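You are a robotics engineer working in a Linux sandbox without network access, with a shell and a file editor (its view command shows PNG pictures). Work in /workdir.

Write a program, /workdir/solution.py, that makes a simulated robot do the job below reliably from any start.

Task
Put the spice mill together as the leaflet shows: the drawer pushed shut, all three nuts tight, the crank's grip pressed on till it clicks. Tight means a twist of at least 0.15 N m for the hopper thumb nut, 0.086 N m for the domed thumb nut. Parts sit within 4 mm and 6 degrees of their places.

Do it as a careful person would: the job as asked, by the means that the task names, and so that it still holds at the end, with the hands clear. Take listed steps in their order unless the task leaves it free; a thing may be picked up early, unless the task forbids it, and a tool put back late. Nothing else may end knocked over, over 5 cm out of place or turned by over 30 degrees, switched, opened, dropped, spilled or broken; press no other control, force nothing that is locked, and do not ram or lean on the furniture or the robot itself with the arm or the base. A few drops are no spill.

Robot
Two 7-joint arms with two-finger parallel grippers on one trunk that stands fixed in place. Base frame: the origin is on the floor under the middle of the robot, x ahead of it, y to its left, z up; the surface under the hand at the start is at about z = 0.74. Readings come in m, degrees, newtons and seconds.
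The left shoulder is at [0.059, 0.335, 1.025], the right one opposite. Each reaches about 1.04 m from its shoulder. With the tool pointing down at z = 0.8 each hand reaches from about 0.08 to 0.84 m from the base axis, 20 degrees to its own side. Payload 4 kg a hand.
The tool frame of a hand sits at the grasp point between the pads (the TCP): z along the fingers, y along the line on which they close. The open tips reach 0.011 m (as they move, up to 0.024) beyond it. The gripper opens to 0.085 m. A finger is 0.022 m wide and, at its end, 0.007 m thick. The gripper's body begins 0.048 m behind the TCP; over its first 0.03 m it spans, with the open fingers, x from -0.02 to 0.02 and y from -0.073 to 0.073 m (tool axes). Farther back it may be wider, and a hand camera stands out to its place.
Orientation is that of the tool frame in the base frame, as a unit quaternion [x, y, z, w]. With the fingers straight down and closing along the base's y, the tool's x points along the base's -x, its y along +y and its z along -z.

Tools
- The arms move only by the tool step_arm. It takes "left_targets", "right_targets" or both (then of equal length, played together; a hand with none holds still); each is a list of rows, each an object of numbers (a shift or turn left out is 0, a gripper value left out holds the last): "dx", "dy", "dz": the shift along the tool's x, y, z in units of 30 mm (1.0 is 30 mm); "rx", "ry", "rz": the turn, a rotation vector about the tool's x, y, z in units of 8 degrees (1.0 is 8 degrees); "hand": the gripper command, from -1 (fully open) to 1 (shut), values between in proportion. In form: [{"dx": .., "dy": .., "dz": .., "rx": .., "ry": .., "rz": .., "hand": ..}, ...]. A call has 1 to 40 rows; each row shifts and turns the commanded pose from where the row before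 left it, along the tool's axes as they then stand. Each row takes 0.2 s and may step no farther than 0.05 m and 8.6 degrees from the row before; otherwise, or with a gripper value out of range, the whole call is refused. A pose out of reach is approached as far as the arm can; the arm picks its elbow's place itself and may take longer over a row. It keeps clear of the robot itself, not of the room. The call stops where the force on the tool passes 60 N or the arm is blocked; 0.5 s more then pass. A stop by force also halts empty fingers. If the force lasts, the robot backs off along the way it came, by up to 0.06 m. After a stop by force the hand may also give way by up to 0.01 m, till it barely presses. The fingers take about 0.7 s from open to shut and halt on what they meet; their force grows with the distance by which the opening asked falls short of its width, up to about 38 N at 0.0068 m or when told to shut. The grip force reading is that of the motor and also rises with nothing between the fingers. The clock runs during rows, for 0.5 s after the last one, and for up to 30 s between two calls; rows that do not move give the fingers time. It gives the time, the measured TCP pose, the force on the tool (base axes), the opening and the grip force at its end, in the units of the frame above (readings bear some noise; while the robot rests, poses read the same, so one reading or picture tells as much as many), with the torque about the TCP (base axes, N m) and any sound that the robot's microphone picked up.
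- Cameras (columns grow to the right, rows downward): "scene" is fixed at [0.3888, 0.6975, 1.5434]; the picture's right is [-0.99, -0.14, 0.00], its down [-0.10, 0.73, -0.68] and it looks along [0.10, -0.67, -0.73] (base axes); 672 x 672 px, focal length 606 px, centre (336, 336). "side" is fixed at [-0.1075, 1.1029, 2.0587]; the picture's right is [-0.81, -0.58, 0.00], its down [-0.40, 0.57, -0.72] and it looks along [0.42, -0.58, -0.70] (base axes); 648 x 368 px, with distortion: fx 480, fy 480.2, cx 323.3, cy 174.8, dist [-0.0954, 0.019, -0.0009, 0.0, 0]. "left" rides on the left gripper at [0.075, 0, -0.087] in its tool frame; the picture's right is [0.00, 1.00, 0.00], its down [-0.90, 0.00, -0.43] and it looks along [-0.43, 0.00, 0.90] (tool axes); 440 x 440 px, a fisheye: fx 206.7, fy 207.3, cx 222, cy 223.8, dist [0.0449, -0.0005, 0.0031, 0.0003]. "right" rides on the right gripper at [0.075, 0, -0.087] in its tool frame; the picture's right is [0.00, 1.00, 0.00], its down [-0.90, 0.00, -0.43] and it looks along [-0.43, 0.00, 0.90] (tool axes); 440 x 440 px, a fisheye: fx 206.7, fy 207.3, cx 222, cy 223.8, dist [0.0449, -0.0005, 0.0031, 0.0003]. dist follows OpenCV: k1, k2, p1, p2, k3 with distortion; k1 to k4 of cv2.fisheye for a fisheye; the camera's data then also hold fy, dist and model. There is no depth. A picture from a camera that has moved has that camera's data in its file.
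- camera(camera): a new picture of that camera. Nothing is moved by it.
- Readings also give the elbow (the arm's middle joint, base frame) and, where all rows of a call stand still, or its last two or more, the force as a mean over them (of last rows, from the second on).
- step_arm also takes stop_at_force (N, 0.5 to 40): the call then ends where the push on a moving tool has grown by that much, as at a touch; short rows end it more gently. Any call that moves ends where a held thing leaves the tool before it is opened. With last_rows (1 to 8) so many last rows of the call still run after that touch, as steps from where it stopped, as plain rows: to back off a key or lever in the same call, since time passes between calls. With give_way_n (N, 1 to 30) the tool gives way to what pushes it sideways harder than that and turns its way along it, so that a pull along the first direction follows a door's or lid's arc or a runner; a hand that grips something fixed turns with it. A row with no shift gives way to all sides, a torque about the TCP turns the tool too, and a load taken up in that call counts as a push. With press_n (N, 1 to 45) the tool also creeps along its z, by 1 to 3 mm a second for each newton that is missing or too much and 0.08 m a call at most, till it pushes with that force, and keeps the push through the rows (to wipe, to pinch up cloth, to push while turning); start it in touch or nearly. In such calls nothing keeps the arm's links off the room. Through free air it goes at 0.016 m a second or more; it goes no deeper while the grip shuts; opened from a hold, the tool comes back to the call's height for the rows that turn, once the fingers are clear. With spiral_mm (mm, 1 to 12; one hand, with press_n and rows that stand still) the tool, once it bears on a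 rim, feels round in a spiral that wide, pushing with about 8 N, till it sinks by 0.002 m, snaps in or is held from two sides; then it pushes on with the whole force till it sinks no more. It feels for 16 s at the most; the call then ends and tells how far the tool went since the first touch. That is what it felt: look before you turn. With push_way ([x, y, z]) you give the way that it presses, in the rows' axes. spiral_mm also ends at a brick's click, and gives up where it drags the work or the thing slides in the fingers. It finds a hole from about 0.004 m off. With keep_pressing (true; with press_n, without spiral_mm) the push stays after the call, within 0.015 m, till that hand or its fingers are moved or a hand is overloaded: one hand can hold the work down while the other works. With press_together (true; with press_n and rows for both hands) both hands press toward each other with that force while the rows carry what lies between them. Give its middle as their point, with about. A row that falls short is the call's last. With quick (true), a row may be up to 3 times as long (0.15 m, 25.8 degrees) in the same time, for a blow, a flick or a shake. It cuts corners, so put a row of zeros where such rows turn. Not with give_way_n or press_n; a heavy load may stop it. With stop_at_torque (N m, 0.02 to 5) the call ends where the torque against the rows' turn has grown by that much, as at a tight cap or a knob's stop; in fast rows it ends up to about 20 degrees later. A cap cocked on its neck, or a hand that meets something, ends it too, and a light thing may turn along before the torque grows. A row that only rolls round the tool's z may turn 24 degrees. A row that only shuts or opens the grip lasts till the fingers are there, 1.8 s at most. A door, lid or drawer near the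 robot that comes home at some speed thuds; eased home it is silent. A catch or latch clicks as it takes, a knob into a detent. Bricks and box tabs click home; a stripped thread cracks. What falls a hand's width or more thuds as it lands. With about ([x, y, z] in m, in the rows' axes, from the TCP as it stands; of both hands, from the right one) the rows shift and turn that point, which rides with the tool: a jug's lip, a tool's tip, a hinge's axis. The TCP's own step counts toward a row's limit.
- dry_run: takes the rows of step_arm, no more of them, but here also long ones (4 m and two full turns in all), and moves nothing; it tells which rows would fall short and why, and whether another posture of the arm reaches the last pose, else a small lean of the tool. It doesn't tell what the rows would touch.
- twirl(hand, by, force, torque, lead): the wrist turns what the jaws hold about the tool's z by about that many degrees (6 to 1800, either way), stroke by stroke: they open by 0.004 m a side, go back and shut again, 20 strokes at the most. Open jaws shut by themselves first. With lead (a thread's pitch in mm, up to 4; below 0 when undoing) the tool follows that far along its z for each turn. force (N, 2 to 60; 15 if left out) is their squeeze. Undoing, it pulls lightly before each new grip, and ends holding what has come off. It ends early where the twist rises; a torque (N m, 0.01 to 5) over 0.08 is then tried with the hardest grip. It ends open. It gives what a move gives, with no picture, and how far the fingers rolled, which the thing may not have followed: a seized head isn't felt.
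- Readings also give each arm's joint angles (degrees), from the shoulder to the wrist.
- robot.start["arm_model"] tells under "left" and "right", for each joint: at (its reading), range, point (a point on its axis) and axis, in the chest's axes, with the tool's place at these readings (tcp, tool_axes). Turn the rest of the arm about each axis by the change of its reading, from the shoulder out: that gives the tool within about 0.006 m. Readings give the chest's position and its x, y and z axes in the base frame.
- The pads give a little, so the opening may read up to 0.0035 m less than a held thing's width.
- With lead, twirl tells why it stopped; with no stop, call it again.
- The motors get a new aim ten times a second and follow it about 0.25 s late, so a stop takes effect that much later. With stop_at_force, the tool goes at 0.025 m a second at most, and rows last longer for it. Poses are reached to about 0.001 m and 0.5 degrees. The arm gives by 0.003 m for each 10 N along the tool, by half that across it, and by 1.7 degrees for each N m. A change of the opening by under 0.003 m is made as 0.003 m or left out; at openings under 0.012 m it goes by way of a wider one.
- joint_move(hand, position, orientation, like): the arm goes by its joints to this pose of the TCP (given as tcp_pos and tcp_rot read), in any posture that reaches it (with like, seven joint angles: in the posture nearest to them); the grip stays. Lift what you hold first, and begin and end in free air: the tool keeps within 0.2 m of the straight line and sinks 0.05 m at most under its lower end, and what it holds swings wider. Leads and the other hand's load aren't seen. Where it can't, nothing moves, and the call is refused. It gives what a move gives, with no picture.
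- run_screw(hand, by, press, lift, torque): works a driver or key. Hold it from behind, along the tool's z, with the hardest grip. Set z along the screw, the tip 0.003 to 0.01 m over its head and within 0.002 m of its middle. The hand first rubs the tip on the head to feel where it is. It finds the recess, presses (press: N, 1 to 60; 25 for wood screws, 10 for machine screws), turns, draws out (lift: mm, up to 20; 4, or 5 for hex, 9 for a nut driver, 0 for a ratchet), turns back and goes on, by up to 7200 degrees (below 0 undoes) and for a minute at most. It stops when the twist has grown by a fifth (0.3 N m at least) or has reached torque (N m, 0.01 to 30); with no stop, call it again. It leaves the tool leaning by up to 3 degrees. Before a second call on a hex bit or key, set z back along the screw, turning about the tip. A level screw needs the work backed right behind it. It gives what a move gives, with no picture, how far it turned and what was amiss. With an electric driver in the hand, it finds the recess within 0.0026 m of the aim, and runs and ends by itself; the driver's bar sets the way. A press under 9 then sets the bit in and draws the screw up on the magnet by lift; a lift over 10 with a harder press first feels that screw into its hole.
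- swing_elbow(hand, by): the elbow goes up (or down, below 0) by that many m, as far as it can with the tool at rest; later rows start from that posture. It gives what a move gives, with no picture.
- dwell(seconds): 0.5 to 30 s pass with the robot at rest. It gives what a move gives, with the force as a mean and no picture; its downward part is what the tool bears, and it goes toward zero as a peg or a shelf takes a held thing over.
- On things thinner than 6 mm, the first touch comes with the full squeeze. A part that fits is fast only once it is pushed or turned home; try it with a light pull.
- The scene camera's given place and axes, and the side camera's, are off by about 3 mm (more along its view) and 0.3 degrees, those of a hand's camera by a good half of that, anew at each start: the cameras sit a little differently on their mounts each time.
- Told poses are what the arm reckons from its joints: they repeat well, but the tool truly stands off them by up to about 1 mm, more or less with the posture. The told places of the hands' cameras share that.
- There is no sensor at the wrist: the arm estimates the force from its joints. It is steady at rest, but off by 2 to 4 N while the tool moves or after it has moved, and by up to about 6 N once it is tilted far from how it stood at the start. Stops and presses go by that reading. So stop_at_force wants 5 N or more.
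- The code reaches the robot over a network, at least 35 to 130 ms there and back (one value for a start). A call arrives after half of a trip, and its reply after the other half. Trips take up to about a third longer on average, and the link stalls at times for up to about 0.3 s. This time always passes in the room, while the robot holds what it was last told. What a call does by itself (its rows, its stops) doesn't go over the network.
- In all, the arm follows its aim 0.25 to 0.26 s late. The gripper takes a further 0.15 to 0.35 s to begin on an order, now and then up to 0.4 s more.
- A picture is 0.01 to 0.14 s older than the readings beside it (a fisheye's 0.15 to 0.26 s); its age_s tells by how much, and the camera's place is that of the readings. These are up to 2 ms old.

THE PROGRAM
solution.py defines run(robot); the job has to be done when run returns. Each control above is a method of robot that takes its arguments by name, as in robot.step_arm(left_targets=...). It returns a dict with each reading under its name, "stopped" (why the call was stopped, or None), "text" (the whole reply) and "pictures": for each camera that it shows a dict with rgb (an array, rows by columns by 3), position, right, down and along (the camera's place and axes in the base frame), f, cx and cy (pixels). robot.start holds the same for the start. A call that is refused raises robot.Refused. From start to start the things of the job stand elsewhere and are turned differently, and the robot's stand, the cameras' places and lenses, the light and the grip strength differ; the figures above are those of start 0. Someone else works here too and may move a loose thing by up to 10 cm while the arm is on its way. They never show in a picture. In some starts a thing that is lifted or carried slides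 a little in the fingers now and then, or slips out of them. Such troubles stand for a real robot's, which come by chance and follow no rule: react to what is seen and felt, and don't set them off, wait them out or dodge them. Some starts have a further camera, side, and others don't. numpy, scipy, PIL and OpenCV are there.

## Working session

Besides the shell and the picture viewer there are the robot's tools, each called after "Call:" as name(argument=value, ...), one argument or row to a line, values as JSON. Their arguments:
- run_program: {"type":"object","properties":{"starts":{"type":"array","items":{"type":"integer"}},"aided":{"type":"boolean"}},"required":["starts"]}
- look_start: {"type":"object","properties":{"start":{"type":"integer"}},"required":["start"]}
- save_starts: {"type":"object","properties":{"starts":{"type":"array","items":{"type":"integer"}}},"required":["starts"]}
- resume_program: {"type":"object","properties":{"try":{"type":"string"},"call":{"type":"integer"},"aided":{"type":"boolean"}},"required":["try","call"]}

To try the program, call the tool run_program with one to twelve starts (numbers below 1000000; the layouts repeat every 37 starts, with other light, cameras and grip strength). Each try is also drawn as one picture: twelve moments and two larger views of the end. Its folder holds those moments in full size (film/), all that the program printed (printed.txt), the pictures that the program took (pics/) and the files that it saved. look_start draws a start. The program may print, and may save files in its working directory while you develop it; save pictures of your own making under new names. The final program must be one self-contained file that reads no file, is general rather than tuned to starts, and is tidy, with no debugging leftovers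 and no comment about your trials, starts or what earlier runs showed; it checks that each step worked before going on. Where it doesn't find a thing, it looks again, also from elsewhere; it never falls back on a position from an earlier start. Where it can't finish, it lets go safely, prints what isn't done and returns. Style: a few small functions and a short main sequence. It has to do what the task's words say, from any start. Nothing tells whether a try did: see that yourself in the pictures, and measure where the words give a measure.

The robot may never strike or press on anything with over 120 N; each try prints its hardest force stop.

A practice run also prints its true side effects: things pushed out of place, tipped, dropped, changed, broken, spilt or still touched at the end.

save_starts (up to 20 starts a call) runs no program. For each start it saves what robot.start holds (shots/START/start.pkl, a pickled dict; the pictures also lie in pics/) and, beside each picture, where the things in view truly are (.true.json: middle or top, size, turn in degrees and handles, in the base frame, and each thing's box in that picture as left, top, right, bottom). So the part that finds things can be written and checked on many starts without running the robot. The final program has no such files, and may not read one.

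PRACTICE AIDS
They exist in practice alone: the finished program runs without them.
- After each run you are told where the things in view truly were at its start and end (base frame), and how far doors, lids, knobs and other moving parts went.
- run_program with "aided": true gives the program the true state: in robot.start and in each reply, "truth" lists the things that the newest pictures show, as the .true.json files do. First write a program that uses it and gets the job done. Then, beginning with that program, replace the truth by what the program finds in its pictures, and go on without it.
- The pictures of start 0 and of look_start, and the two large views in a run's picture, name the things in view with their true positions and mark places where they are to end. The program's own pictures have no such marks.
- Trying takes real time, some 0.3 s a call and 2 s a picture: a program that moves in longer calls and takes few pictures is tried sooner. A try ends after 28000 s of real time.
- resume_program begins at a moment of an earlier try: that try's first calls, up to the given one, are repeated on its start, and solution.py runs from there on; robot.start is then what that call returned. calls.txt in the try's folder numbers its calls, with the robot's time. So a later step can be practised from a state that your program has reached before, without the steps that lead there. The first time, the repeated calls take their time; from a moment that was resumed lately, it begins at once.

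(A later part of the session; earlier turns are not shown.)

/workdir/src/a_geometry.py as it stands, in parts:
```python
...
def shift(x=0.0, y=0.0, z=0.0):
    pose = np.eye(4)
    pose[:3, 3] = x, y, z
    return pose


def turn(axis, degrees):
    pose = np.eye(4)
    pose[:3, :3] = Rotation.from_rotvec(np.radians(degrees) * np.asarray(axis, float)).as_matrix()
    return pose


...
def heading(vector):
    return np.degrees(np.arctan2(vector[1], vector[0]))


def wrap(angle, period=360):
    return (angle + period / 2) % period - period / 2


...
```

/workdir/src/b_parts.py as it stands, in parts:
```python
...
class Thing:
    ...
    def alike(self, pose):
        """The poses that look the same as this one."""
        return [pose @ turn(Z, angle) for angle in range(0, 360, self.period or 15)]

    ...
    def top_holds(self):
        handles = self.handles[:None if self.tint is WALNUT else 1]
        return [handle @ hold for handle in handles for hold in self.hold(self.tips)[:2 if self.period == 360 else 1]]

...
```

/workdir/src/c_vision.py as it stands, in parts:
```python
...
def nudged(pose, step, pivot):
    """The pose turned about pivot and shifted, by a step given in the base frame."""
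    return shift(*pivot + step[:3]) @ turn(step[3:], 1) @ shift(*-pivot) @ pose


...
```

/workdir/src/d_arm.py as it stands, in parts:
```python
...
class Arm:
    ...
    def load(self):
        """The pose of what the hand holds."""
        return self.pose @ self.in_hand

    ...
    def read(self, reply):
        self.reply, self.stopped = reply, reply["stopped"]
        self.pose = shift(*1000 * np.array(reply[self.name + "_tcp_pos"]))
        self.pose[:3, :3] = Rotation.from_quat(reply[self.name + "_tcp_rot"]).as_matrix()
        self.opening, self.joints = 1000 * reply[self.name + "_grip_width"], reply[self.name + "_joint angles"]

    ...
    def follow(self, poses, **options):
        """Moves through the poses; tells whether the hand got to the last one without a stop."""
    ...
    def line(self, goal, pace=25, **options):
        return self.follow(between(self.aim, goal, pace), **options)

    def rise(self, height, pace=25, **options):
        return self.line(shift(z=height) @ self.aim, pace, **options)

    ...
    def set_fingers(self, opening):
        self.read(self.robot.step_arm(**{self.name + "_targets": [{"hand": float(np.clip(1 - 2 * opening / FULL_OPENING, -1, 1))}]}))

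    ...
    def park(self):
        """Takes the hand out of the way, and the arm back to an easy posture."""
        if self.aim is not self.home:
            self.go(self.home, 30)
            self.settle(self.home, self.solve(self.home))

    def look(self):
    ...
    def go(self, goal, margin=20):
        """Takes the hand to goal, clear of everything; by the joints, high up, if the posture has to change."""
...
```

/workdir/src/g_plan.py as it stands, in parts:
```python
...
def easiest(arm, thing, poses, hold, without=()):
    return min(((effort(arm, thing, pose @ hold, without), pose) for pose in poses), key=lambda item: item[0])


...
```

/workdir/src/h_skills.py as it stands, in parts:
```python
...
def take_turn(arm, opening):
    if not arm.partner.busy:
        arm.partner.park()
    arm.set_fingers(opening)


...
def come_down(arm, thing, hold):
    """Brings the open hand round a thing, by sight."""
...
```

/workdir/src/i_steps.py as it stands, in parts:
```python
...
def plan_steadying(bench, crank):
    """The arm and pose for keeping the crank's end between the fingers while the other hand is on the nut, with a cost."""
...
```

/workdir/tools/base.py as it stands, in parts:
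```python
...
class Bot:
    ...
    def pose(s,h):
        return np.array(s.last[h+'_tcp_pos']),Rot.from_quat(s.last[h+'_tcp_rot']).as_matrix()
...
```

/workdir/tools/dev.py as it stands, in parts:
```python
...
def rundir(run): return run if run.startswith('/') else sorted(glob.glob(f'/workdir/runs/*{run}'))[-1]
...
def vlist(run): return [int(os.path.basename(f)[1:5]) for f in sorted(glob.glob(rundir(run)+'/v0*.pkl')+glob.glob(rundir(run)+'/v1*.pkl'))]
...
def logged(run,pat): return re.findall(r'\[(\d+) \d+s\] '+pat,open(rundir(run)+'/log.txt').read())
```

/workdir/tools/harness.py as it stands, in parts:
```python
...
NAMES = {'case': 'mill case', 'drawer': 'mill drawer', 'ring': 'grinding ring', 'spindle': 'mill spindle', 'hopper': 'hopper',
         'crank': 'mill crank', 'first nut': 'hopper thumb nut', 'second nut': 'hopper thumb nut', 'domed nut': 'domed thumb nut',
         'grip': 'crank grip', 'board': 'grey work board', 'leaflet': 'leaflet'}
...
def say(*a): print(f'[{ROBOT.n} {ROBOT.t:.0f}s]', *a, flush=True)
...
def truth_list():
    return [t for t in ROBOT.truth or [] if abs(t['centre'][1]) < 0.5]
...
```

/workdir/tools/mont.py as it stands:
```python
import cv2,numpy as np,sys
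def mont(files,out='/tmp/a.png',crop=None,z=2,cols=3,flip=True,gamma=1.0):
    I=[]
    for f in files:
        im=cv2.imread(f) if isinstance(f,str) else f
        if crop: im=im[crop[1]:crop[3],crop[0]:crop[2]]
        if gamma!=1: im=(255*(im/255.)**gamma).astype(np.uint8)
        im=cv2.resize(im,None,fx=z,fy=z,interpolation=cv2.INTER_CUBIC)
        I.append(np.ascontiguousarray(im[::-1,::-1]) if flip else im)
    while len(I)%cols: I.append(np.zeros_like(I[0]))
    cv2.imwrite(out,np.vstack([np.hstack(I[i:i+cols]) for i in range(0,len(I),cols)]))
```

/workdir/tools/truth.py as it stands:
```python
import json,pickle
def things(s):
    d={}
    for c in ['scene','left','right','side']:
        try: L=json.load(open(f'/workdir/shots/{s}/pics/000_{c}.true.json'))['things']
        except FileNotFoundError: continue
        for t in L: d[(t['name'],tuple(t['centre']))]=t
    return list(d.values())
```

```bash
cd /workdir; cat tools/harness.py; cat b tools/build.py tools/plans.py tools/dev.py tools/sv.py tools/detect.py tools/top.py; cat exp/play.py exp/click.py exp/full.py
```

```text
# ================================================================ practice harness
import sys, pickle, base64, time, traceback
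np.set_printoptions(precision=1, suppress=True, linewidth=200)
NAMES = {'case': 'mill case', 'drawer': 'mill drawer', 'ring': 'grinding ring', 'spindle': 'mill spindle', 'hopper': 'hopper',
         'crank': 'mill crank', 'first nut': 'hopper thumb nut', 'second nut': 'hopper thumb nut', 'domed nut': 'domed thumb nut',
         'grip': 'crank grip', 'board': 'grey work board', 'leaflet': 'leaflet'}
class Proxy:
    def __init__(s, robot):
        s._r, s.n, s.start, s.Refused, s.t = robot, 0, dict(robot.start), robot.Refused, 0
        s.truth = robot.start.get('truth'); s.calls = open('calllog.txt', 'w', buffering=1)
    def __getattr__(s, k):
        f = getattr(s._r, k)
        def call(**kw):
            s.n += 1
            try: r = f(**kw)
            except s.Refused as e:
                s.calls.write(f'{s.n} {k} REFUSED {e}\n'); raise
            s.t = r.get('time', s.t); s.last = r
            if r.get('truth'): s.truth = r['truth']
            h = kw.get('hand') or kw.get('camera') or ('left' if 'left_targets' in kw else 'right')
            o = {a: (len(b) if isinstance(b, list) and a.endswith('targets') else b) for a, b in kw.items() if a not in ('position', 'orientation', 'like')}
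            if k == 'dry_run': s.calls.write(f'{s.n} dry {r["text"][:200]!r}\n')
            elif h + '_tcp_pos' in r:
                s.calls.write(f'{s.n} {s.t} {k} {o} p={np.array(r[h+"_tcp_pos"])*1000} w={r[h+"_grip_width"]*1000:.1f} F={r[h+"_ft_force"]} T={r[h+"_wrist_torque"]} j={np.round(r[h+"_joint angles"]).astype(int)} {r["stopped"] or ""} {[(a, r[a]) for a in r if not a.startswith(("left_", "right_", "chest", "text", "pictures", "truth", "time", "stopped", "left j", "right j"))] or ""}\n')
            return r
        return call
_look = Arm.look
VIEWS = []
def look(self):
    v = _look(self); p = self.robot.last['pictures'][self.name]; v.n = self.robot.n
    ok, jpg = cv2.imencode('.png', p['rgb'])
    pickle.dump(dict(pic={k: x for k, x in p.items() if k != 'rgb'}, png=jpg, tool=v.tool, mount=self.mount, opening=self.opening, hand=self.name,
                     poses={k: t.pose for k, t in self.bench.things.items()}, held=self.held and self.held.name, in_hand=self.in_hand, truth=self.robot.last.get('truth')),
                open(f'v{v.n:04d}.pkl', 'wb'))
    return v
Arm.look = look
def P(pose):
    return 'None' if pose is None else f'{pose[:3,3]} yaw {heading(pose[:3,0]):.1f} tilt {tilt_of(pose):.1f}' + (f' to {heading(pose[:3,2]):.0f}' if tilt_of(pose) > 0.3 else '')
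def say(*a): print(f'[{ROBOT.n} {ROBOT.t:.0f}s]', *a, flush=True)
def ckpt(bench, tag, left):
    d = dict(n=ROBOT.n, start={k: ROBOT.start[k] for k in ('arm_model', 'chest axes', 'chest position')}, left=left, site=bench.site,
             things={k: {a: b for a, b in vars(t).items() if a in ('pose', 'seat')} for k, t in bench.things.items()},
             arms={a.name: dict(aim=None if a.aim is a.home else a.aim, mount=a.mount, cast=a.cast, held=a.held and a.held.name, in_hand=a.in_hand) for a in bench.arms})
    pickle.dump(d, open(f'ck_{tag}.pkl', 'wb')); say('checkpoint', tag)
def truth_list():
    return [t for t in ROBOT.truth or [] if abs(t['centre'][1]) < 0.5]
def true_of(t, pose=None):
    c = apply(t.pose if pose is None else pose, t.shape.middle); m = [x for x in truth_list() if x['name'] == NAMES[t.name]]
    return min(m, key=lambda x: np.linalg.norm(np.array(x['centre']) * 1000 - c)) if m else None
def err(t):
    x = t.pose is not None and true_of(t)
    if not x: return ''
    return f"err {apply(t.pose, t.shape.middle) - np.array(x['centre']) * 1000} tilt {x['tilt']}" + (f" dyaw {wrap(heading(t.pose[:3, 0]) - x['yaw'], t.period):.1f}" if t.period else f" yaw {x['yaw']}")
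def wrapped(name):
    def deco(g):
        f = globals()[name]; globals()[name] = lambda *a, **k: g(f, *a, **k)
    return deco
LAST = {}
@wrapped('best_fit')
def _(f, *a):
    r = f(*a); LAST['score'] = r[0]; return r
@wrapped('confirm')
def _(f, bench, thing, views):
    old = thing.pose; r = f(bench, thing, views)
    say('confirm', thing.name, '%.2f' % LAST['score'], 'moved', thing.pose[:3, 3] - old[:3, 3], '%.1f' % np.linalg.norm(rotvec(thing.pose @ inv(old))), err(thing), '' if r else 'FAILED'); return r
@wrapped('search')
def _(f, bench, thing, spots, views):
    r = f(bench, thing, spots, views)
    say('search', thing.name, P(thing.pose), '' if thing.pose is None else '%.2f' % credit(bench, thing, thing.pose, nearest_views(bench, thing, thing.pose[:3, 3], views)), err(thing), r or ''); return r
@wrapped('refit')
def _(f, arm, view, **k):
    old, t = arm.in_hand, arm.held; f(arm, view, **k)
    say('in hand', t.name, arm.in_hand[:3, 3] - old[:3, 3], rotvec(arm.in_hand @ inv(old)), 'support %.2f %d' % support(t.shape, view.tool @ arm.in_hand, [view]), 'w %.1f' % arm.opening, err(t))
@wrapped('reseat')
def _(f, bench, part, views):
    f(bench, part, views); say('reseat', part.name, P(part.seat), 'support %.2f %d' % support(part.shape, part.pose, views, bench.hiders(part, part.pose)), err(part))
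@wrapped('openness')
def _(f, *a):
    r = f(*a); say('openness %.2f' % r); return r
@wrapped('drawer_out')
def _(f, bench):
    r = f(bench); say('drawer out', r, err(bench.things['drawer'])); return r
@wrapped('leave')
def _(f, arm, seat):
    t, b = arm.held, arm.bench; say('leave', t.name, 'at', P(inv(b.case.pose @ seat) @ arm.load)); f(arm, seat)
    say('left', t.name, 'credit %.2f' % credit(b, t, t.pose, [LAST['view']]), err(t))
@wrapped('sight')
def _(f, *a):
    r = f(*a); LAST['view'] = r[-1]; return r
@wrapped('plan_site')
def _(f, bench):
    t0 = time.process_time(); r = f(bench); say('plan_site', 'stay' if r[0] is bench.case.pose else P(r[0]), [t.name for t in r[1]], '%.0fs' % (time.process_time() - t0)); return r
@wrapped('plan_move')
def _(f, bench, thing):
    t0 = time.process_time(); r = f(bench, thing); a, h, p, g = r
    say('plan_move', thing.name, a.name, 'from', P(p), 'to', P(g), 'leans %.0f %.0f' % (180 - tilt_of(p @ h), 180 - tilt_of(g @ h)), '%.0fs' % (time.process_time() - t0)); return r
@wrapped('pick')
def _(f, arm, thing, hold, pose):
    say('pick', thing.name, arm.name, P(pose)); f(arm, thing, hold, pose)
def traced(step):
    def call(*a):
        try: return step(*a)
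        except (Trouble, ROBOT.Refused) as e:
            say('TROUBLE', e, [f.name for f in traceback.extract_tb(e.__traceback__) if f.name not in ('_', '<lambda>', 'call')]); raise
    return call
let_go, survey = traced(let_go), traced(survey)
def begin(robot):
    global ROBOT
    sys.stdout = open('log.txt', 'w', buffering=1)
    ROBOT = Proxy(robot)
    d = CKPT and pickle.loads(base64.b64decode(CKPT))
    if d: ROBOT.start.update(d['start']); ROBOT.n = d['n']
    bench = Bench(ROBOT); left = list(STEPS)
    if d:
        left, bench.site = d['left'], d['site']
        for k, v in d['things'].items(): vars(bench.things[k]).update(v)
        for a in bench.arms:
            vars(a).update(d['arms'][a.name]); a.held = a.held and bench.things[a.held]
            if a.aim is None: a.aim = a.home
    return bench, left
def steps(bench, left, until=None):
    while left and left[0] != until:
        say('STEP', left[0])
        if not attempt(ROBOT, bench, traced(STEPS[left[0]])): say('GAVE UP', left[0]); return False
        left.pop(0); ckpt(bench, '%02d' % (len(STEPS) - len(left)), left)
    return True
def run(robot):
    bench, left = begin(robot)
    try: main(bench, left)
    except Exception: say('CRASH'); traceback.print_exc(file=sys.stdout)
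    say('END')
#!/bin/bash
cd /workdir; python3 tools/build.py exp/$1.py $2
"""usage: build.py [tail.py] [ckpt.pkl]  -> writes solution.py"""
import sys,glob,base64
src=''.join(open(f).read() for f in sorted(glob.glob('/workdir/src/?_*.py')))
if len(sys.argv)>1:
    src+=open('/workdir/tools/harness.py').read()
    src+='\nCKPT=%r\n'%(base64.b64encode(open(sys.argv[2],'rb').read()) if len(sys.argv)>2 else None)
    src+=open(sys.argv[1]).read()
open('/workdir/solution.py','w').write(src); compile(src,'s','exec'); print(len(src.splitlines()),'lines')
import sys; sys.path.insert(0,'/workdir/tools')
from dev import *
def bench_of(n):
    d=pickle.load(open(f'/workdir/layouts/{n}.pkl','rb')); st=dict(d['info'],stopped=None)
    for h in ('left','right'): st.update({h+'_tcp_pos':[.4,0,1.1],h+'_tcp_rot':[0,1,0,0],h+'_grip_width':.085,h+'_joint angles':[0]*7})
    class R: start=st
    B=Bench(R)
    for k,p in d['poses'].items(): B.things[k].pose=p
    for t in [B.case]+B.parts:
        if tilt_of(t.pose)<(2 if t.period else 6): t.pose=B.resting(t,upright(t.pose))
    return B
def move(B,t):
    t0=time.process_time(); a,h,p,g=plan_move(B,t); B.put(t,g)
    print(f'  move {t.name} {a.name[0]} tilt {tilt_of(p):.0f}->{tilt_of(g):.0f} lean {180-tilt_of(p@h):.0f}/{180-tilt_of(g@h):.0f} to {g[:2,3].round()} {time.process_time()-t0:.0f}s',flush=True)
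def fetch_(B,t,seats):
    for k in range(5):
        plan=tilt_of(t.pose)<2.5 and plan_mounting(B,t,[B.case.pose@s for s in seats])
        if plan: t.seat=inv(B.case.pose)@plan[3]; t.pose=plan[3]; return
        move(B,t)
    raise Trouble('loop '+t.name)
if __name__=='__main__':
  for n in eval(sys.argv[1]):
    if not os.path.exists(f'/workdir/layouts/{n}.pkl'): continue
    B=bench_of(n); T=B.things; t0=time.process_time(); print('layout',n,'case',P(B.case.pose),flush=True)
    try:
        for _ in range(10):
            B.site,bl=plan_site(B)
            if bl: move(B,bl[0])
            elif B.site is B.case.pose: break
            else: print('  carry case to',P(B.site)); B.put(B.case,B.site)
        fetch_(B,T['drawer'],[shift(0,-130,FLOOR)]); T['drawer'].seat=SHUT; B.put(B.case,B.case.pose); B.site=None
        fetch_(B,T['ring'],all_round(shift(z=DECK))); fetch_(B,T['spindle'],all_round(shift(z=DECK))); fetch_(B,T['hopper'],[shift(z=DECK)@turn(Z,y) for y in (45,225)])
        for k,s in (('first nut',1),('second nut',-1)): fetch_(B,T[k],all_round(shift(s*STUD,s*STUD,75.5)))
        seat=min((shift(z=DECK+CRANK_SEAT)@turn(Z,yaw) for yaw in range(0,360,15)),key=lambda seat: plan_steadying(B,B.case.pose@seat)[0]+abs(wrap(heading(seat[:3,0])-45,90))/10)
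        c,a,_=plan_steadying(B,B.case.pose@seat); print('  crank yaw',round(heading(seat[:3,0])),'base',round(heading((B.case.pose@seat)[:3,0])),round(c,2),a and a.name)
        fetch_(B,T['crank'],[seat]); fetch_(B,T['domed nut'],all_round(shift(z=145))); fetch_(B,T['grip'],all_round(seat@shift(85,0,7)))
    except Trouble as e: print('  TROUBLE',e)
    print('  %.0fs'%(time.process_time()-t0),flush=True)
import sys,pickle,glob,os,time,json
sys.path.insert(0,'/workdir/tools')
from mont import mont
from truth import things
DBG=[]
for f in sorted(glob.glob('/workdir/src/?_*.py')): exec(compile(open(f).read(),f,'exec'))
np.set_printoptions(precision=2,suppress=True,linewidth=200)
def rundir(run): return run if run.startswith('/') else sorted(glob.glob(f'/workdir/runs/*{run}'))[-1]
def vload(run,n,mount=None):
    d=pickle.load(open(n if isinstance(n,str) else f'{rundir(run)}/v{n:04d}.pkl','rb')); p=dict(d['pic'],rgb=cv2.imdecode(d['png'],1))
    v=View(p,d['tool']@(d['mount'] if mount is None else mount),d['tool'],d['opening']); v.raw=p['rgb']; v.d=d; return v
def vlist(run): return [int(os.path.basename(f)[1:5]) for f in sorted(glob.glob(rundir(run)+'/v0*.pkl')+glob.glob(rundir(run)+'/v1*.pkl'))]
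def overlay(v,items,half=None,size=480,gamma=0.7,centre=None,label=None):
    pts=[v.project(apply(p,v.edges(s,p,[(s2,p2) for s2,p2 in items if p2 is not p])[:,0])) for s,p in items]
    a=np.vstack(pts+[np.zeros((0,2))]); c=((a.min(0)+a.max(0))/2 if len(a) else np.array([220,220])) if centre is None else np.array(centre)
    half=half or ((a.max(0)-a.min(0)).max()/2+6 if len(a) else 220); z=size/2/half
    M=np.array([[-z,0,size/2+z*c[0]],[0,-z,size/2+z*c[1]]])
    im=cv2.warpAffine((255*(v.raw[:,:,::-1]/255.)**gamma).astype(np.uint8),M,(size,size),flags=cv2.INTER_CUBIC)
    for u in a@M[:,:2].T+M[:,2]: cv2.circle(im,(int(round(u[0]*8)),int(round(u[1]*8))),7,(0,0,255),-1,cv2.LINE_AA,3)
    if label is not None: cv2.putText(im,str(label),(4,16),0,0.5,(0,255,255),1)
    return im
def save(I,cols=3,out='/tmp/a.png'): mont(I,out=out,z=1,cols=cols,flip=False)
def rect(v,T,ur,vr,z=5,grid=10,gamma=0.6):
    a=np.arange(ur[0],ur[1],1/z); b=np.arange(vr[1],vr[0],-1/z)
    uv=v.project(apply(T,np.stack(np.broadcast_arrays(a[None],b[:,None],0),-1))).astype(np.float32)
    im=cv2.remap(v.raw[:,:,::-1].copy(),uv[...,0],uv[...,1],cv2.INTER_CUBIC)
    im=(255*(im/255.)**gamma).astype(np.uint8); g=im.copy()
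    for x in np.arange(np.ceil(ur[0]/grid),ur[1]/grid):
        i=int(round((x*grid-ur[0])*z)); cv2.line(g,(i,0),(i,len(b)),(255,255,0),1); cv2.putText(im,str(int(x*grid)),(i-8,10),0,0.35,(0,0,255),1)
    for x in np.arange(np.ceil(vr[0]/grid),vr[1]/grid):
        i=int(round((vr[1]-x*grid)*z)); cv2.line(g,(0,i),(len(a),i),(255,255,0),1); cv2.putText(im,str(int(x*grid)),(0,i+3),0,0.35,(0,0,255),1)
    return cv2.addWeighted(im,0.85,g,0.15,0)
def facing(v,p):
    d=v.eye-p; return shift(*p)@turn(Z,heading(d)+90)@turn(X,90)
def P(pose):
    return 'None' if pose is None else f'{pose[:3,3]} yaw {heading(pose[:3,0]):.1f} tilt {tilt_of(pose):.1f}' + (f' to {heading(pose[:3,2]):.0f}' if tilt_of(pose) > 0.3 else '')
def tpose(v,name,T=make_things()):
    N={'case':'mill case','drawer':'mill drawer','ring':'grinding ring','spindle':'mill spindle','hopper':'hopper','crank':'mill crank','first nut':'hopper thumb nut','second nut':'hopper thumb nut','domed nut':'domed thumb nut','grip':'crank grip'}
    m=[x for x in v.d['truth'] if x['name']==N[name]]; b=v.d['poses'][name]
    if not m: return None
    x=min(m,key=lambda x:0 if b is None else np.linalg.norm(np.array(x['centre'])*1000-b[:3,3]))
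    return shift(*np.array(x['centre'])*1000)@turn(Z,x['yaw'])@shift(*-T[name].shape.middle)
def logged(run,pat): return re.findall(r'\[(\d+) \d+s\] '+pat,open(rundir(run)+'/log.txt').read())
import sys; sys.path.insert(0,'/workdir/tools')
from dev import *
def sdir(s): return sorted(glob.glob(f'/workdir/runs/02[3-9]_start{s}'))[-1]
STARTS=[s for s in range(37) if s!=27]
def survey_views(s, cal=True):
    d=sdir(s); V=[vload(d,n) for n in vlist(d)]
    for h in ('left','right'):
        W=[v for v in V if v.d['hand']==h]
        class A: mount=CAMERA_MOUNT
        if cal: Arm.calibrate(A(),W)
    return V
def struth(s):
    d=sdir(s); T=pickle.load(open(d+'/end_truth.pkl','rb')); T0=pickle.load(open(d+'/start_info.pkl','rb'))['truth']
    for n in vlist(d): T0=T0+pickle.load(open(f'{d}/v{n:04d}.pkl','rb'))['truth']
    out=[t for t in T if abs(t['centre'][1])<0.5]
    for t in T0:
        if abs(t['centre'][1])<0.5 and not any(o['name']==t['name'] and np.linalg.norm(np.subtract(o['centre'],t['centre']))<0.03 for o in out): out.append(t)
    return out
def struth(s):
    d=sdir(s); T0=[]
    for n in vlist(d)[::-1]: T0=T0+pickle.load(open(f'{d}/v{n:04d}.pkl','rb'))['truth']
    T0+=pickle.load(open(d+'/start_info.pkl','rb'))['truth']; out=[]
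    for t in T0:
        if abs(t['centre'][1])<0.5 and not any(o['name']==t['name'] and np.linalg.norm(np.subtract(o['centre'],t['centre']))<0.02 for o in out): out.append(t)
    return out
NAMES = {'case': 'mill case', 'drawer': 'mill drawer', 'ring': 'grinding ring', 'spindle': 'mill spindle', 'hopper': 'hopper',
         'crank': 'mill crank', 'first nut': 'hopper thumb nut', 'second nut': 'hopper thumb nut', 'domed nut': 'domed thumb nut',
         'grip': 'crank grip', 'board': 'grey work board', 'leaflet': 'leaflet'}
def seed(bench,T):
    for k, t in bench.things.items():
        m = [x for x in T if x['name'] == NAMES[k]]; m = m[1:] if k == 'second nut' else m
        x = m[0]; c = np.array(x['centre']) * 1000; t.truth=x
        if k == 'board': t.pose = shift(c[0], c[1], 740) @ turn(Z, x['yaw'] + 90)
        elif k == 'leaflet': t.pose = shift(c[0], c[1], 740) @ turn(Z, x['yaw'] + 90) @ shift(-96) @ turn(Y, 36)
        else: t.pose = shift(*c) @ turn(Z, x['yaw']) @ turn(X, x['tilt']) @ shift(*-t.shape.middle)
# runs the search on the saved surveys, fills gaps from the truth, and saves the poses for offline planning
import sys; sys.path.insert(0,'/workdir/tools')
from sv import *
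B=Bench(); os.makedirs('/workdir/layouts',exist_ok=True)
for s in eval(sys.argv[1]):
    V=survey_views(s); TR=struth(s); seed(B,TR); true={k:t.pose for k,t in B.things.items()}
    for t in [B.case]+B.parts: t.pose=None
    for h in ('left','right'):
        W=[v for v in V if v.d['hand']==h]; c=colour_cast(B,W)
        for v in W: v.tint-=c
    for t in [B.case]+B.parts:
        search(B,t,V[2:]); bad=t.pose is None
        if not bad:
            c=apply(t.pose,t.shape.middle); x=min([x for x in TR if x['name']==NAMES[t.name]],key=lambda x:np.linalg.norm(np.array(x['centre'])*1000-c)); e=c-np.array(x['centre'])*1000
            bad=np.linalg.norm(e)>5 or abs(tilt_of(t.pose)-x['tilt'])>6 or t.period and abs(wrap(heading(t.pose[:3,0])-x['yaw'],180 if t is B.case else t.period))>4
            if t is B.case and abs(wrap(heading(t.pose[:3,0])-x['yaw']))>90: t.pose=t.pose@turn(Z,180)
            if bad: print(s,t.name,e.round(1),round(tilt_of(t.pose)),x['tilt'],flush=True)
        if t.pose is None or bad and np.linalg.norm(e)>15:
            sc,p=match(B,t,apply(true[t.name],t.shape.middle),V); print(s,t.name,'missed',t.truth['centre'],t.truth['tilt'],'at truth %.2f'%sc,flush=True); t.pose=p if sc>0.45 else B.resting(t,true[t.name])
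    pickle.dump(dict(poses={k:t.pose for k,t in B.things.items()},info=pickle.load(open(sdir(s)+'/start_info.pkl','rb'))),open(f'/workdir/layouts/{s%37}.pkl','wb'))
from plans import *
def top(B,label='',z=0.62):
    im=np.full((int(640*z),int(960*z),3),255,np.uint8)
    def px(p): return np.stack([(480-p[:,1])*z,(860-p[:,0])*z],1).astype(int)
    for t in B.standing():
        p=apply(t.pose,t.shape.skin); p=p[p[:,2]<900] if t is B.leaflet else p
        u=px(p); ok=(u[:,0]>=0)&(u[:,1]>=0)&(u[:,0]<im.shape[1])&(u[:,1]<im.shape[0])
        col={GREY:(90,90,90),WALNUT:(30,60,120),BEECH:(60,160,220),BRASS:(0,170,170)}[t.tint]
        im[u[ok,1],u[ok,0]]=col if t is not B.leaflet else (230,200,200)
        if t.radius and tilt_of(t.pose)>2: cv2.putText(im,'%s%d'%(t.name[0],tilt_of(t.pose)),tuple(px(t.pose[None,:3,3])[0]+[8,0]),0,0.35,(0,0,255),1)
    cv2.line(im,*map(tuple,px(apply(B.case.pose,[[0,-60,0],[0,-110,0]]))),(0,0,255),2)
    cv2.putText(im,str(label),(4,14),0,0.5,(255,0,0),1); return im
if __name__=='__main__': save([top(bench_of(n),n) for n in eval(sys.argv[1])],cols=3)
def yaws():
    return [[t['yaw'] for t in truth_list() if t['name']==NAMES[n]] for n in ('spindle','crank','domed nut')]
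def main(bench, left):
    grip, crank, case, dome = bench.things['grip'], bench.things['crank'], bench.case, bench.things['domed nut']
    bench.arms[0].park()
    _, arm, tool = plan_steadying(bench, crank.pose)
    take_turn(arm, 45); arm.go(tool @ shift(z=-35)); arm.line(tool, 6, stop_at_force=7); arm.set_fingers(0); arm.busy = True
    other = arm.partner; hold = dome.top_holds()[0]
    _, dome.pose = easiest(other, dome, dome.alike(dome.pose), hold); come_down(other, dome, hold)
    other.set_fingers(0); other.look(); say('start', yaws(), other.reply[other.name + '_wrist_torque'])
    def spin(tag, n, step, **kw):
        for k in range(n):
            other.follow([other.aim @ turn(Z, step / 2), other.aim @ turn(Z, step), other.aim @ turn(Z, step)], **kw); other.look()
            say(tag, '%.1f' % heading(other.pose[:3, 0]), yaws(), other.reply[other.name + '_wrist_torque'][2], other.reply[other.name + '_ft_force'][2], '%.1f' % other.pose[2, 3])
    spin('undo', 12, -6); spin('do', 12, 6); spin('undo', 6, -12)
    other.follow([other.aim] * 5, press_n=10); spin('press', 12, 6, press_n=10)
    other.set_fingers(36); other.rise(50); other.look(); say(yaws())
def tr(n):
    x=[t for t in truth_list() if t['name']==NAMES[n]]
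    return [(np.array(t['centre'])*1000,t['tilt'],t['yaw']) for t in x]
def main(bench, left):
    grip, crank = bench.things['grip'], bench.things['crank']
    arm = bench.arms[0]
    take_turn(arm, 0)
    top = apply(crank.pose, (CRANK_PIN, 0, 6 + 36))
    _, pose = easiest(arm, grip, grip.alike(grip.pose), grip.top_holds()[0])
    tool = pose @ grip.top_holds()[0]
    tool[:3, 3] = top + (tip_reach(0) + 8) * Z
    arm.line(tool, 10); arm.settle(tool); arm.look()
    say(tr('grip'), tr('crank'), tr('domed nut'))
    arm.line(shift(z=-20) @ tool, 2, stop_at_force=5)
    say(arm.reply['text'])
    for f in (6, 10, 14, 18, 22, 26, 30, 34):
        arm.follow([arm.aim] * 10, press_n=f)
        t = arm.reply['text']
        say(f, arm.pose[:3, 3] - top - tip_reach(0) * Z, arm.reply[arm.name + '_ft_force'], arm.stopped, t[:150], '...', t[-250:])
        arm.look(); say(tr('grip'), tr('crank'), tr('domed nut'), tr('case'))
        if re.search('click|sound|heard', t): say(t); break
    arm.rise(30, 5); arm.look(); say(tr('grip'), tr('crank'), tr('domed nut'), tr('case'))
    arm.park()
def main(bench, left):
    steps(bench, left); attempt(ROBOT, bench, stand_clear)
```

```bash
cd /workdir; cat > /tmp/y.py <<'E'
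import sys; sys.path.insert(0,'/workdir/tools')
from dev import *
for run in ('028_start35','028_start30','028_start1','028_start2','028_start3','028_start5'):
    d=rundir(run); st=dict((int(a),b) for a,b in logged(run,'STEP (.*)'))
    n0=[k for k,v in st.items() if 'crank on' in v]
    if not n0: continue
    print(run,{k:v[:14] for k,v in st.items() if k>=n0[0]}); out=[]
    for n in vlist(run):
        if n<n0[0]: continue
        T=pickle.load(open(f'{d}/v{n:04d}.pkl','rb'))['truth'] or []
        y={t['name']:t for t in T}
        if 'mill spindle' in y and 'mill crank' in y and y['mill crank']['centre'][2]>0.87 and y['mill crank']['centre'][2]<0.895:
            out.append('%d:%d'%(n,wrap(y['mill spindle']['yaw']-y['mill crank']['yaw'],90)))
    print(' '.join(out))
E
python3 /tmp/y.py; cat runs/033_start35/log.txt | cut -c1-110 | head -60
```

```text
028_start35 {346: 'set the crank ', 395: 'tighten the do', 461: 'press the grip', 574: 'see that the d'}
395:0 404:0 406:0 410:0 412:0 416:0 418:0 423:0 428:0 443:0 445:0 466:-6 475:-6 477:-6 481:-6 483:-6 487:-6 492:-6 501:-6 503:-6 507:-6 509:-6 513:-6 518:-6 523:-6 525:-6 529:-6 531:-6 535:-6 537:-6 541:-6 545:-6 549:-7 553:-6 557:-6 561:-6 565:-6 569:-7 574:-6 579:-6
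028_start30 {403: 'set the crank ', 596: 'tighten the do', 675: 'press the grip', 756: 'see that the d'}
596:0 605:0 607:0 611:0 613:0 617:0 619:0 623:0 627:0 631:0 635:0 640:0 645:0 657:0 659:0 680:-6 685:-6 687:-6 691:-6 693:-6 697:-6 702:-6 711:-6 713:-6 717:-6 719:-6 723:-6 728:-6 737:-6 739:-6 743:-6 745:-6 749:-6 751:-6 756:-6 765:-6
028_start1 {340: 'set the crank ', 513: 'tighten the do', 588: 'press the grip', 659: 'see that the d'}
513:0 522:0 524:0 528:0 530:0 534:0 536:0 540:0 544:0 548:0 553:0 558:0 569:0 571:0 593:-7 602:-7 604:-7 608:-7 610:-7 614:-7 619:-7 628:-7 630:-7 634:-7 636:-7 640:-7 642:-7 646:-7 650:-6 654:-6 659:-6 664:-6
028_start2 {400: 'set the crank ', 780: 'tighten the do', 842: 'press the grip', 992: 'see that the d'}
780:0 785:0 787:0 791:0 793:0 797:0 799:0 804:0 809:0 824:0 826:0 847:-6 857:-6 859:-6 863:-6 865:-6 878:-6 882:-6 886:-6 890:-6 899:-6 903:-6 907:-6 911:-6 916:-6 921:-6 923:-6 927:-6 929:-6 933:-6 938:-6 943:-6 945:-6 949:-6 951:-6 955:-6 960:-6 969:-6 971:-6 975:-6 977:-6 981:-6 983:-6 987:-7 992:-6 997:-6
028_start3 {475: 'set the crank ', 516: 'tighten the do', 578: 'press the grip', 659: 'see that the d'}
516:0 521:0 523:0 527:0 529:0 533:0 535:0 540:0 545:0 560:0 562:0 583:-6 592:-6 594:-6 598:-6 600:-6 604:-6 609:-6 618:-6 620:-6 624:-6 626:-6 630:-6 635:-6 640:-6 642:-6 646:-6 648:-6 652:-6 654:-6 659:-7 664:-7
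028_start5 {390: 'set the crank ', 601: 'tighten the do', 663: 'press the grip'}
601:0 606:0 608:0 612:0 614:0 618:0 620:0 625:0 630:0 645:0 647:0 669:-7 674:-7 676:-7 680:-7 682:-7 705:-7 710:-7
[589 1421s] confirm domed nut 0.65 moved [0.8 2.6 0. ] 0.0 err [-0.6 -1.4 -0.3] tilt 3 yaw 42.0 
[591 1424s] confirm domed nut 0.71 moved [-0.  0.  0.] 0.0 err [-0.6 -1.4 -0.3] tilt 3 yaw 42.0 
[595 1429s] start [[41.0], [47.0], [42.0]] [-0.27, 0.05, 0.16]
[597 1431s] undo 54.3 [[41.0], [47.0], [42.0]] 0.06 2.6 919.5
[599 1432s] undo 60.0 [[41.0], [47.0], [47.0]] -0.09 2.6 919.5
[601 1434s] undo 66.2 [[41.0], [47.0], [53.0]] -0.1 2.1 919.4
[603 1436s] undo 72.0 [[41.0], [47.0], [58.0]] 0.02 2.7 919.5
[605 1438s] undo 78.2 [[41.0], [47.0], [65.0]] 0.03 2.2 919.5
[607 1440s] undo 84.0 [[41.0], [47.0], [70.0]] 0.01 3.9 919.5
[609 1441s] undo 90.3 [[41.0], [47.0], [76.0]] -0.01 3.4 919.5
[611 1443s] undo 96.1 [[41.0], [47.0], [82.0]] 0.06 4.4 919.4
[613 1445s] undo 102.1 [[41.0], [47.0], [88.0]] 0.1 4.2 919.4
[615 1447s] undo 108.3 [[41.0], [47.0], [94.0]] 0.07 5.2 919.4
[617 1449s] undo 114.2 [[41.0], [47.0], [100.0]] 0.1 4.5 919.4
[619 1450s] undo 120.3 [[41.0], [47.0], [106.0]] 0.12 4.4 919.4
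[621 1452s] do 114.3 [[41.0], [47.0], [100.0]] 0.2 3.5 919.4
[623 1454s] do 108.5 [[41.0], [47.0], [94.0]] 0.14 3.8 919.4
[625 1456s] do 102.6 [[41.0], [47.0], [88.0]] 0.17 2.8 919.4
[627 1458s] do 96.6 [[41.0], [47.0], [82.0]] 0.18 2.9 919.4
[629 1459s] do 90.4 [[41.0], [47.0], [76.0]] 0.16 2.4 919.4
[631 1461s] do 84.5 [[41.0], [47.0], [70.0]] 0.23 2.6 919.4
[633 1463s] do 78.6 [[41.0], [47.0], [64.0]] 0.19 2.4 919.4
[635 1465s] do 72.8 [[41.0], [47.0], [58.0]] 0.17 2.3 919.4
[637 1466s] do 66.6 [[41.0], [47.0], [53.0]] 0.19 2.5 919.4
[639 1468s] do 60.5 [[41.0], [47.0], [46.0]] 0.29 3.1 919.4
[641 1470s] do 54.9 [[41.0], [47.0], [41.0]] 0.35 2.5 919.4
[643 1472s] do 48.7 [[41.0], [47.0], [35.0]] 0.36 3.1 919.4
[645 1474s] undo 59.9 [[41.0], [47.0], [46.0]] -0.01 2.0 919.4
[647 1476s] undo 72.2 [[41.0], [47.0], [58.0]] 0.15 2.3 919.4
[649 1477s] undo 84.1 [[41.0], [47.0], [70.0]] 0.1 3.3 919.4
[651 1479s] undo 96.2 [[41.0], [47.0], [82.0]] -0.02 3.5 919.4
[653 1481s] undo 108.0 [[41.0], [47.0], [93.0]] 0.04 3.5 919.4
[655 1483s] undo 120.2 [[41.0], [47.0], [106.0]] 0.06 5.6 919.4
[658 1486s] press 114.4 [[41.0], [47.0], [100.0]] 0.16 9.8 919.3
[660 1488s] press 108.6 [[41.0], [47.0], [94.0]] 0.18 10.2 919.3
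[662 1490s] press 102.5 [[41.0], [47.0], [88.0]] 0.21 9.2 919.3
[664 1492s] press 96.5 [[41.0], [47.0], [82.0]] 0.26 9.7 919.3
[666 1493s] press 90.6 [[41.0], [47.0], [76.0]] 0.31 9.9 919.3
[668 1495s] press 84.4 [[41.0], [47.0], [70.0]] 0.22 10.6 919.2
[670 1497s] press 78.8 [[41.0], [47.0], [64.0]] 0.23 9.2 919.2
[672 1499s] press 72.8 [[41.0], [47.0], [58.0]] 0.25 10.1 919.1
[674 1501s] press 66.7 [[41.0], [47.0], [53.0]] 0.35 8.0 919.2
[676 1502s] press 60.6 [[41.0], [47.0], [46.0]] 0.35 10.3 919.2
[678 1504s] press 54.5 [[41.0], [47.0], [40.0]] 0.4 10.9 919.1
[680 1506s] press 48.5 [[41.0], [47.0], [35.0]] 0.5 9.7 919.1
[683 1509s] [[41.0], [47.0], [35.0]]
[683 1509s] END
```

```bash
cd /workdir; cat > exp/play.py <<'E'
def yaws():
    return [[t['yaw'] for t in truth_list() if t['name']==NAMES[n]] for n in ('spindle','crank','domed nut')]
def main(bench, left):
    grip, crank, case, dome = bench.things['grip'], bench.things['crank'], bench.case, bench.things['domed nut']
    bench.arms[0].park()
    _, arm, tool = plan_steadying(bench, crank.pose)
    take_turn(arm, 45); arm.go(tool @ shift(z=-35)); arm.line(tool, 6, stop_at_force=7); arm.set_fingers(0); arm.busy = True
    other = arm.partner; hold = dome.top_holds()[0]
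    _, dome.pose = easiest(other, dome, dome.alike(dome.pose), hold); come_down(other, dome, hold)
    other.set_fingers(0); other.look(); say('start', yaws(), other.reply[other.name + '_wrist_torque'])
    def spin(tag, n, step, **kw):
        for k in range(n):
            other.follow([other.aim @ turn(Z, step / 2), other.aim @ turn(Z, step), other.aim @ turn(Z, step)], **kw); other.look()
            say(tag, '%.1f' % heading(other.pose[:3, 0]), yaws(), other.reply[other.name + '_wrist_torque'][2], other.reply[other.name + '_ft_force'][2], '%.1f' % other.pose[2, 3])
    def swing(a):
        arm.line(nudged(tool, np.r_[0, 0, 0, 0, 0, a], crank.pose[:3, 3]), 2); other.look(); say('swing', a, yaws(), arm.reply[arm.name + '_ft_force'])
    def twirl(by, lead, **k):
        other.read(other.robot.twirl(hand=other.name, by=by, lead=lead, force=15, **k)); other.aim = other.pose; t = other.stopped
        other.look(); say('twirl', by, yaws(), t, '%.1f' % other.pose[2, 3])
    spin('undo', 5, -12)
    other.set_fingers(34)
    for a in (-3, -6, -9, -12, -15, -12, -9): swing(a)
    other.set_fingers(0)
    spin('do', 6, 12)
    spin('undo', 6, -12)
    twirl(-360, -1)
    other.set_fingers(34)
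    for a in (-12, -15, -18, -21, -24, -21, -18): swing(a)
    for k in range(5): twirl(100, 1, torque=0.15)
    other.set_fingers(36); other.rise(50); other.look(); say(yaws())
E
./b play runs/028_start35/ck_11.pkl
```

```text
1725 lines
```

Call:
resume_program(
  try="028_start35",
  call=574,
  aided=true,
)

```text
start 35: the program ran to its end; ended at 1597 s after 101 calls; force stops 0; side effects: sm crank is still touched; picture: runs/034_start35/film.png
truly, at the start (base frame, m): mill case middle [0.474, -0.006, 0.794], turned -87.0 degrees; mill drawer middle [0.344, 0.167, 0.774], turned 33.0 degrees; grinding ring middle [0.54, 0.309, 0.756], turned 105.0 degrees; mill spindle middle [0.476, 0.134, 0.795], turned 99.0 degrees; hopper middle [0.54, -0.193, 0.779], turned -87.0 degrees; mill crank middle [0.369, -0.18, 0.77], turned -87.0 degrees; hopper thumb nut middle [0.324, -0.225, 0.76], turned 41.0 degrees; hopper thumb nut middle [0.38, -0.353, 0.748], turned -160.0 degrees; domed thumb nut middle [0.441, -0.297, 0.762], turned 103.0 degrees; crank grip middle [0.626, -0.031, 0.752], turned 12.0 degrees; leaflet middle [0.766, -0.142, 0.873], turned -87.0 degrees; grey work board middle [0.439, -0.008, 0.75], turned -87.0 degrees
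truly, at the end (base frame, m): mill case middle [0.472, -0.007, 0.794], turned -87.0 degrees; mill drawer middle [0.458, -0.008, 0.782], turned -87.0 degrees; grinding ring middle [0.471, -0.008, 0.826], turned -46.0 degrees; mill spindle middle [0.472, -0.007, 0.862], turned 29.0 degrees; hopper middle [0.472, -0.007, 0.845], turned -42.0 degrees; mill crank middle [0.505, 0.02, 0.888], turned 39.0 degrees; hopper thumb nut middle [0.53, -0.059, 0.831], turned 19.0 degrees; hopper thumb nut middle [0.414, 0.045, 0.831], turned -147.0 degrees; domed thumb nut middle [0.473, -0.005, 0.903], turned 105.0 degrees; crank grip middle [0.539, 0.048, 0.901], turned -148.0 degrees; grey work board middle [0.439, -0.009, 0.75], turned -87.0 degrees; leaflet middle [0.766, -0.142, 0.873], turned -87.0 degrees
```

```bash
cd /workdir; cat runs/034_start35/log.txt | cut -c1-190 | head -60
```

```text
[589 1421s] confirm domed nut 0.68 moved [0.3 2.4 0. ] 0.0 err [-1.1 -1.6 -0.3] tilt 3 yaw 42.0 
[591 1423s] confirm domed nut 0.68 moved [0.1 0.1 0. ] 0.0 err [-1.  -1.5 -0.3] tilt 3 yaw 42.0 
[595 1428s] start [[42.0], [48.0], [42.0]] [-0.25, 0.05, 0.15]
[597 1430s] undo 60.0 [[42.0], [48.0], [47.0]] 0.07 3.5 919.3
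[599 1432s] undo 72.2 [[42.0], [48.0], [59.0]] 0.09 3.5 919.1
[601 1434s] undo 84.3 [[42.0], [48.0], [71.0]] 0.07 3.9 919.1
[603 1435s] undo 96.1 [[42.0], [48.0], [82.0]] 0.07 4.7 919.1
[605 1437s] undo 108.0 [[42.0], [48.0], [94.0]] 0.06 3.9 919.1
[608 1440s] swing -3 [[39.0], [45.0], [91.0]] [-4.0, 0.3, 1.2]
[610 1442s] swing -6 [[36.0], [42.0], [89.0]] [-5.0, -1.1, 1.1]
[612 1444s] swing -9 [[33.0], [39.0], [86.0]] [-4.1, -1.1, 1.5]
[614 1446s] swing -12 [[30.0], [36.0], [82.0]] [-2.4, 0.0, 1.2]
[616 1448s] swing -15 [[28.0], [34.0], [81.0]] [-0.3, 0.0, 1.5]
[618 1449s] swing -12 [[31.0], [37.0], [84.0]] [1.8, 0.6, 0.8]
[620 1451s] swing -9 [[34.0], [40.0], [87.0]] [1.5, 0.4, 3.2]
[623 1454s] do 96.6 [[34.0], [40.0], [80.0]] 0.33 3.0 919.1
[625 1456s] do 84.7 [[34.0], [40.0], [70.0]] 0.19 2.7 919.1
[627 1458s] do 72.5 [[34.0], [40.0], [58.0]] 0.17 2.0 919.1
[629 1460s] do 60.7 [[34.0], [40.0], [46.0]] 0.24 1.9 919.1
[631 1462s] do 48.6 [[34.0], [40.0], [34.0]] 0.3 2.5 919.1
[633 1464s] do 36.4 [[34.0], [40.0], [23.0]] 0.35 1.6 919.1
[635 1465s] undo 48.1 [[34.0], [40.0], [34.0]] 0.03 2.5 919.1
[637 1467s] undo 60.3 [[34.0], [40.0], [46.0]] 0.05 2.8 919.1
[639 1469s] undo 72.2 [[34.0], [40.0], [58.0]] -0.03 3.0 919.1
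[641 1471s] undo 84.2 [[34.0], [40.0], [69.0]] 0.05 2.3 919.1
[643 1473s] undo 96.0 [[34.0], [40.0], [81.0]] 0.14 3.8 919.1
[645 1475s] undo 108.2 [[34.0], [40.0], [93.0]] 0.07 2.8 919.1
[647 1515s] twirl -360 [[41.0], [40.0], [93.0]] None 920.0
[650 1518s] swing -12 [[38.0], [37.0], [90.0]] [-2.6, 1.8, 1.7]
[652 1519s] swing -15 [[35.0], [34.0], [87.0]] [-1.7, 0.5, 1.5]
[654 1521s] swing -18 [[35.0], [34.0], [87.0]] [-0.8, 1.0, 1.4]
[656 1523s] swing -21 [[34.0], [33.0], [86.0]] [2.1, 1.9, 1.6]
[658 1524s] swing -24 [[33.0], [33.0], [86.0]] [3.6, 1.4, 2.1]
[660 1526s] swing -21 [[36.0], [36.0], [88.0]] [1.4, 1.3, 0.9]
[662 1528s] swing -18 [[38.0], [39.0], [91.0]] [0.7, 1.5, -0.1]
[664 1536s] twirl 100 [[39.0], [39.0], [-8.0]] None 920.7
[666 1544s] twirl 100 [[38.0], [39.0], [-108.0]] None 920.2
[668 1560s] twirl 100 [[38.0], [39.0], [153.0]] None 920.1
[670 1582s] twirl 100 [[30.0], [39.0], [107.0]] the twist at the wrist rose to the torque asked for 920.3
[672 1594s] twirl 100 [[29.0], [39.0], [104.0]] the twist at the wrist rose to the torque asked for 920.7
[675 1597s] [[29.0], [39.0], [105.0]]
[675 1597s] END
```

```bash
cd /workdir; cat > exp/play.py <<'E'
def yaws():
    return [[t['yaw'] for t in truth_list() if t['name']==NAMES[n]] for n in ('spindle','crank','domed nut')]
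def main(bench, left):
    grip, crank, case, dome = bench.things['grip'], bench.things['crank'], bench.case, bench.things['domed nut']
    bench.arms[0].park()
    _, arm, tool = plan_steadying(bench, crank.pose)
    take_turn(arm, 45); arm.go(tool @ shift(z=-35)); arm.line(tool, 6, stop_at_force=7); arm.set_fingers(0); arm.busy = True
    other = arm.partner; hold = dome.top_holds()[0]
    _, dome.pose = easiest(other, dome, dome.alike(dome.pose), hold); come_down(other, dome, hold)
    other.set_fingers(0); other.look(); say('start', yaws(), other.reply[other.name + '_wrist_torque'])
    def spin(tag, n, step, **kw):
        for k in range(n):
            other.follow([other.aim @ turn(Z, step * j / 3) for j in (1, 2, 3)], **kw); other.look()
            say(tag, '%.1f' % heading(other.pose[:3, 0]), yaws(), other.reply[other.name + '_wrist_torque'][2], other.reply[other.name + '_ft_force'][2], '%.1f' % other.pose[2, 3])
    other.set_fingers(36); other.line(other.aim @ turn(Z, 60)); other.set_fingers(0)
    spin('undo', 12, -15)
    spin('do', 7, 15); spin('do', 26, 4)
    spin('undo', 14, -15)
    other.follow([other.aim] * 5, press_n=25); spin('press', 7, 15, press_n=25); spin('press', 26, 4, press_n=25)
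    other.set_fingers(36); other.rise(50); other.look(); say(yaws())
E
./b play runs/028_start35/ck_11.pkl
```

```text
1715 lines
```

Call:
resume_program(
  try="028_start35",
  call=574,
  aided=true,
)

```text
start 35: the program ran to its end; ended at 1604 s after 212 calls; force stops 0; side effects: sm crank is still touched; picture: runs/035_start35/film.png
truly, at the start (base frame, m): mill case middle [0.474, -0.006, 0.794], turned -87.0 degrees; mill drawer middle [0.344, 0.167, 0.774], turned 33.0 degrees; grinding ring middle [0.54, 0.309, 0.756], turned 105.0 degrees; mill spindle middle [0.476, 0.134, 0.795], turned 99.0 degrees; hopper middle [0.54, -0.193, 0.779], turned -87.0 degrees; mill crank middle [0.369, -0.18, 0.77], turned -87.0 degrees; hopper thumb nut middle [0.324, -0.225, 0.76], turned 41.0 degrees; hopper thumb nut middle [0.38, -0.353, 0.748], turned -160.0 degrees; domed thumb nut middle [0.441, -0.297, 0.762], turned 103.0 degrees; crank grip middle [0.626, -0.031, 0.752], turned 12.0 degrees; leaflet middle [0.766, -0.142, 0.873], turned -87.0 degrees; grey work board middle [0.439, -0.008, 0.75], turned -87.0 degrees
truly, at the end (base frame, m): mill case middle [0.476, -0.003, 0.794], turned -87.0 degrees; mill drawer middle [0.462, -0.004, 0.782], turned -87.0 degrees; grinding ring middle [0.476, -0.004, 0.826], turned -44.0 degrees; mill spindle middle [0.476, -0.003, 0.862], turned 40.0 degrees; hopper middle [0.476, -0.004, 0.845], turned -42.0 degrees; mill crank middle [0.506, 0.028, 0.889], turned 46.0 degrees; hopper thumb nut middle [0.535, -0.055, 0.831], turned 20.0 degrees; hopper thumb nut middle [0.418, 0.049, 0.831], turned -146.0 degrees; domed thumb nut middle [0.477, -0.002, 0.903], turned 56.0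 degrees; crank grip middle [0.536, 0.059, 0.902], turned -141.0 degrees; grey work board middle [0.439, -0.008, 0.75], turned -87.0 degrees; leaflet middle [0.766, -0.142, 0.873], turned -87.0 degrees
```

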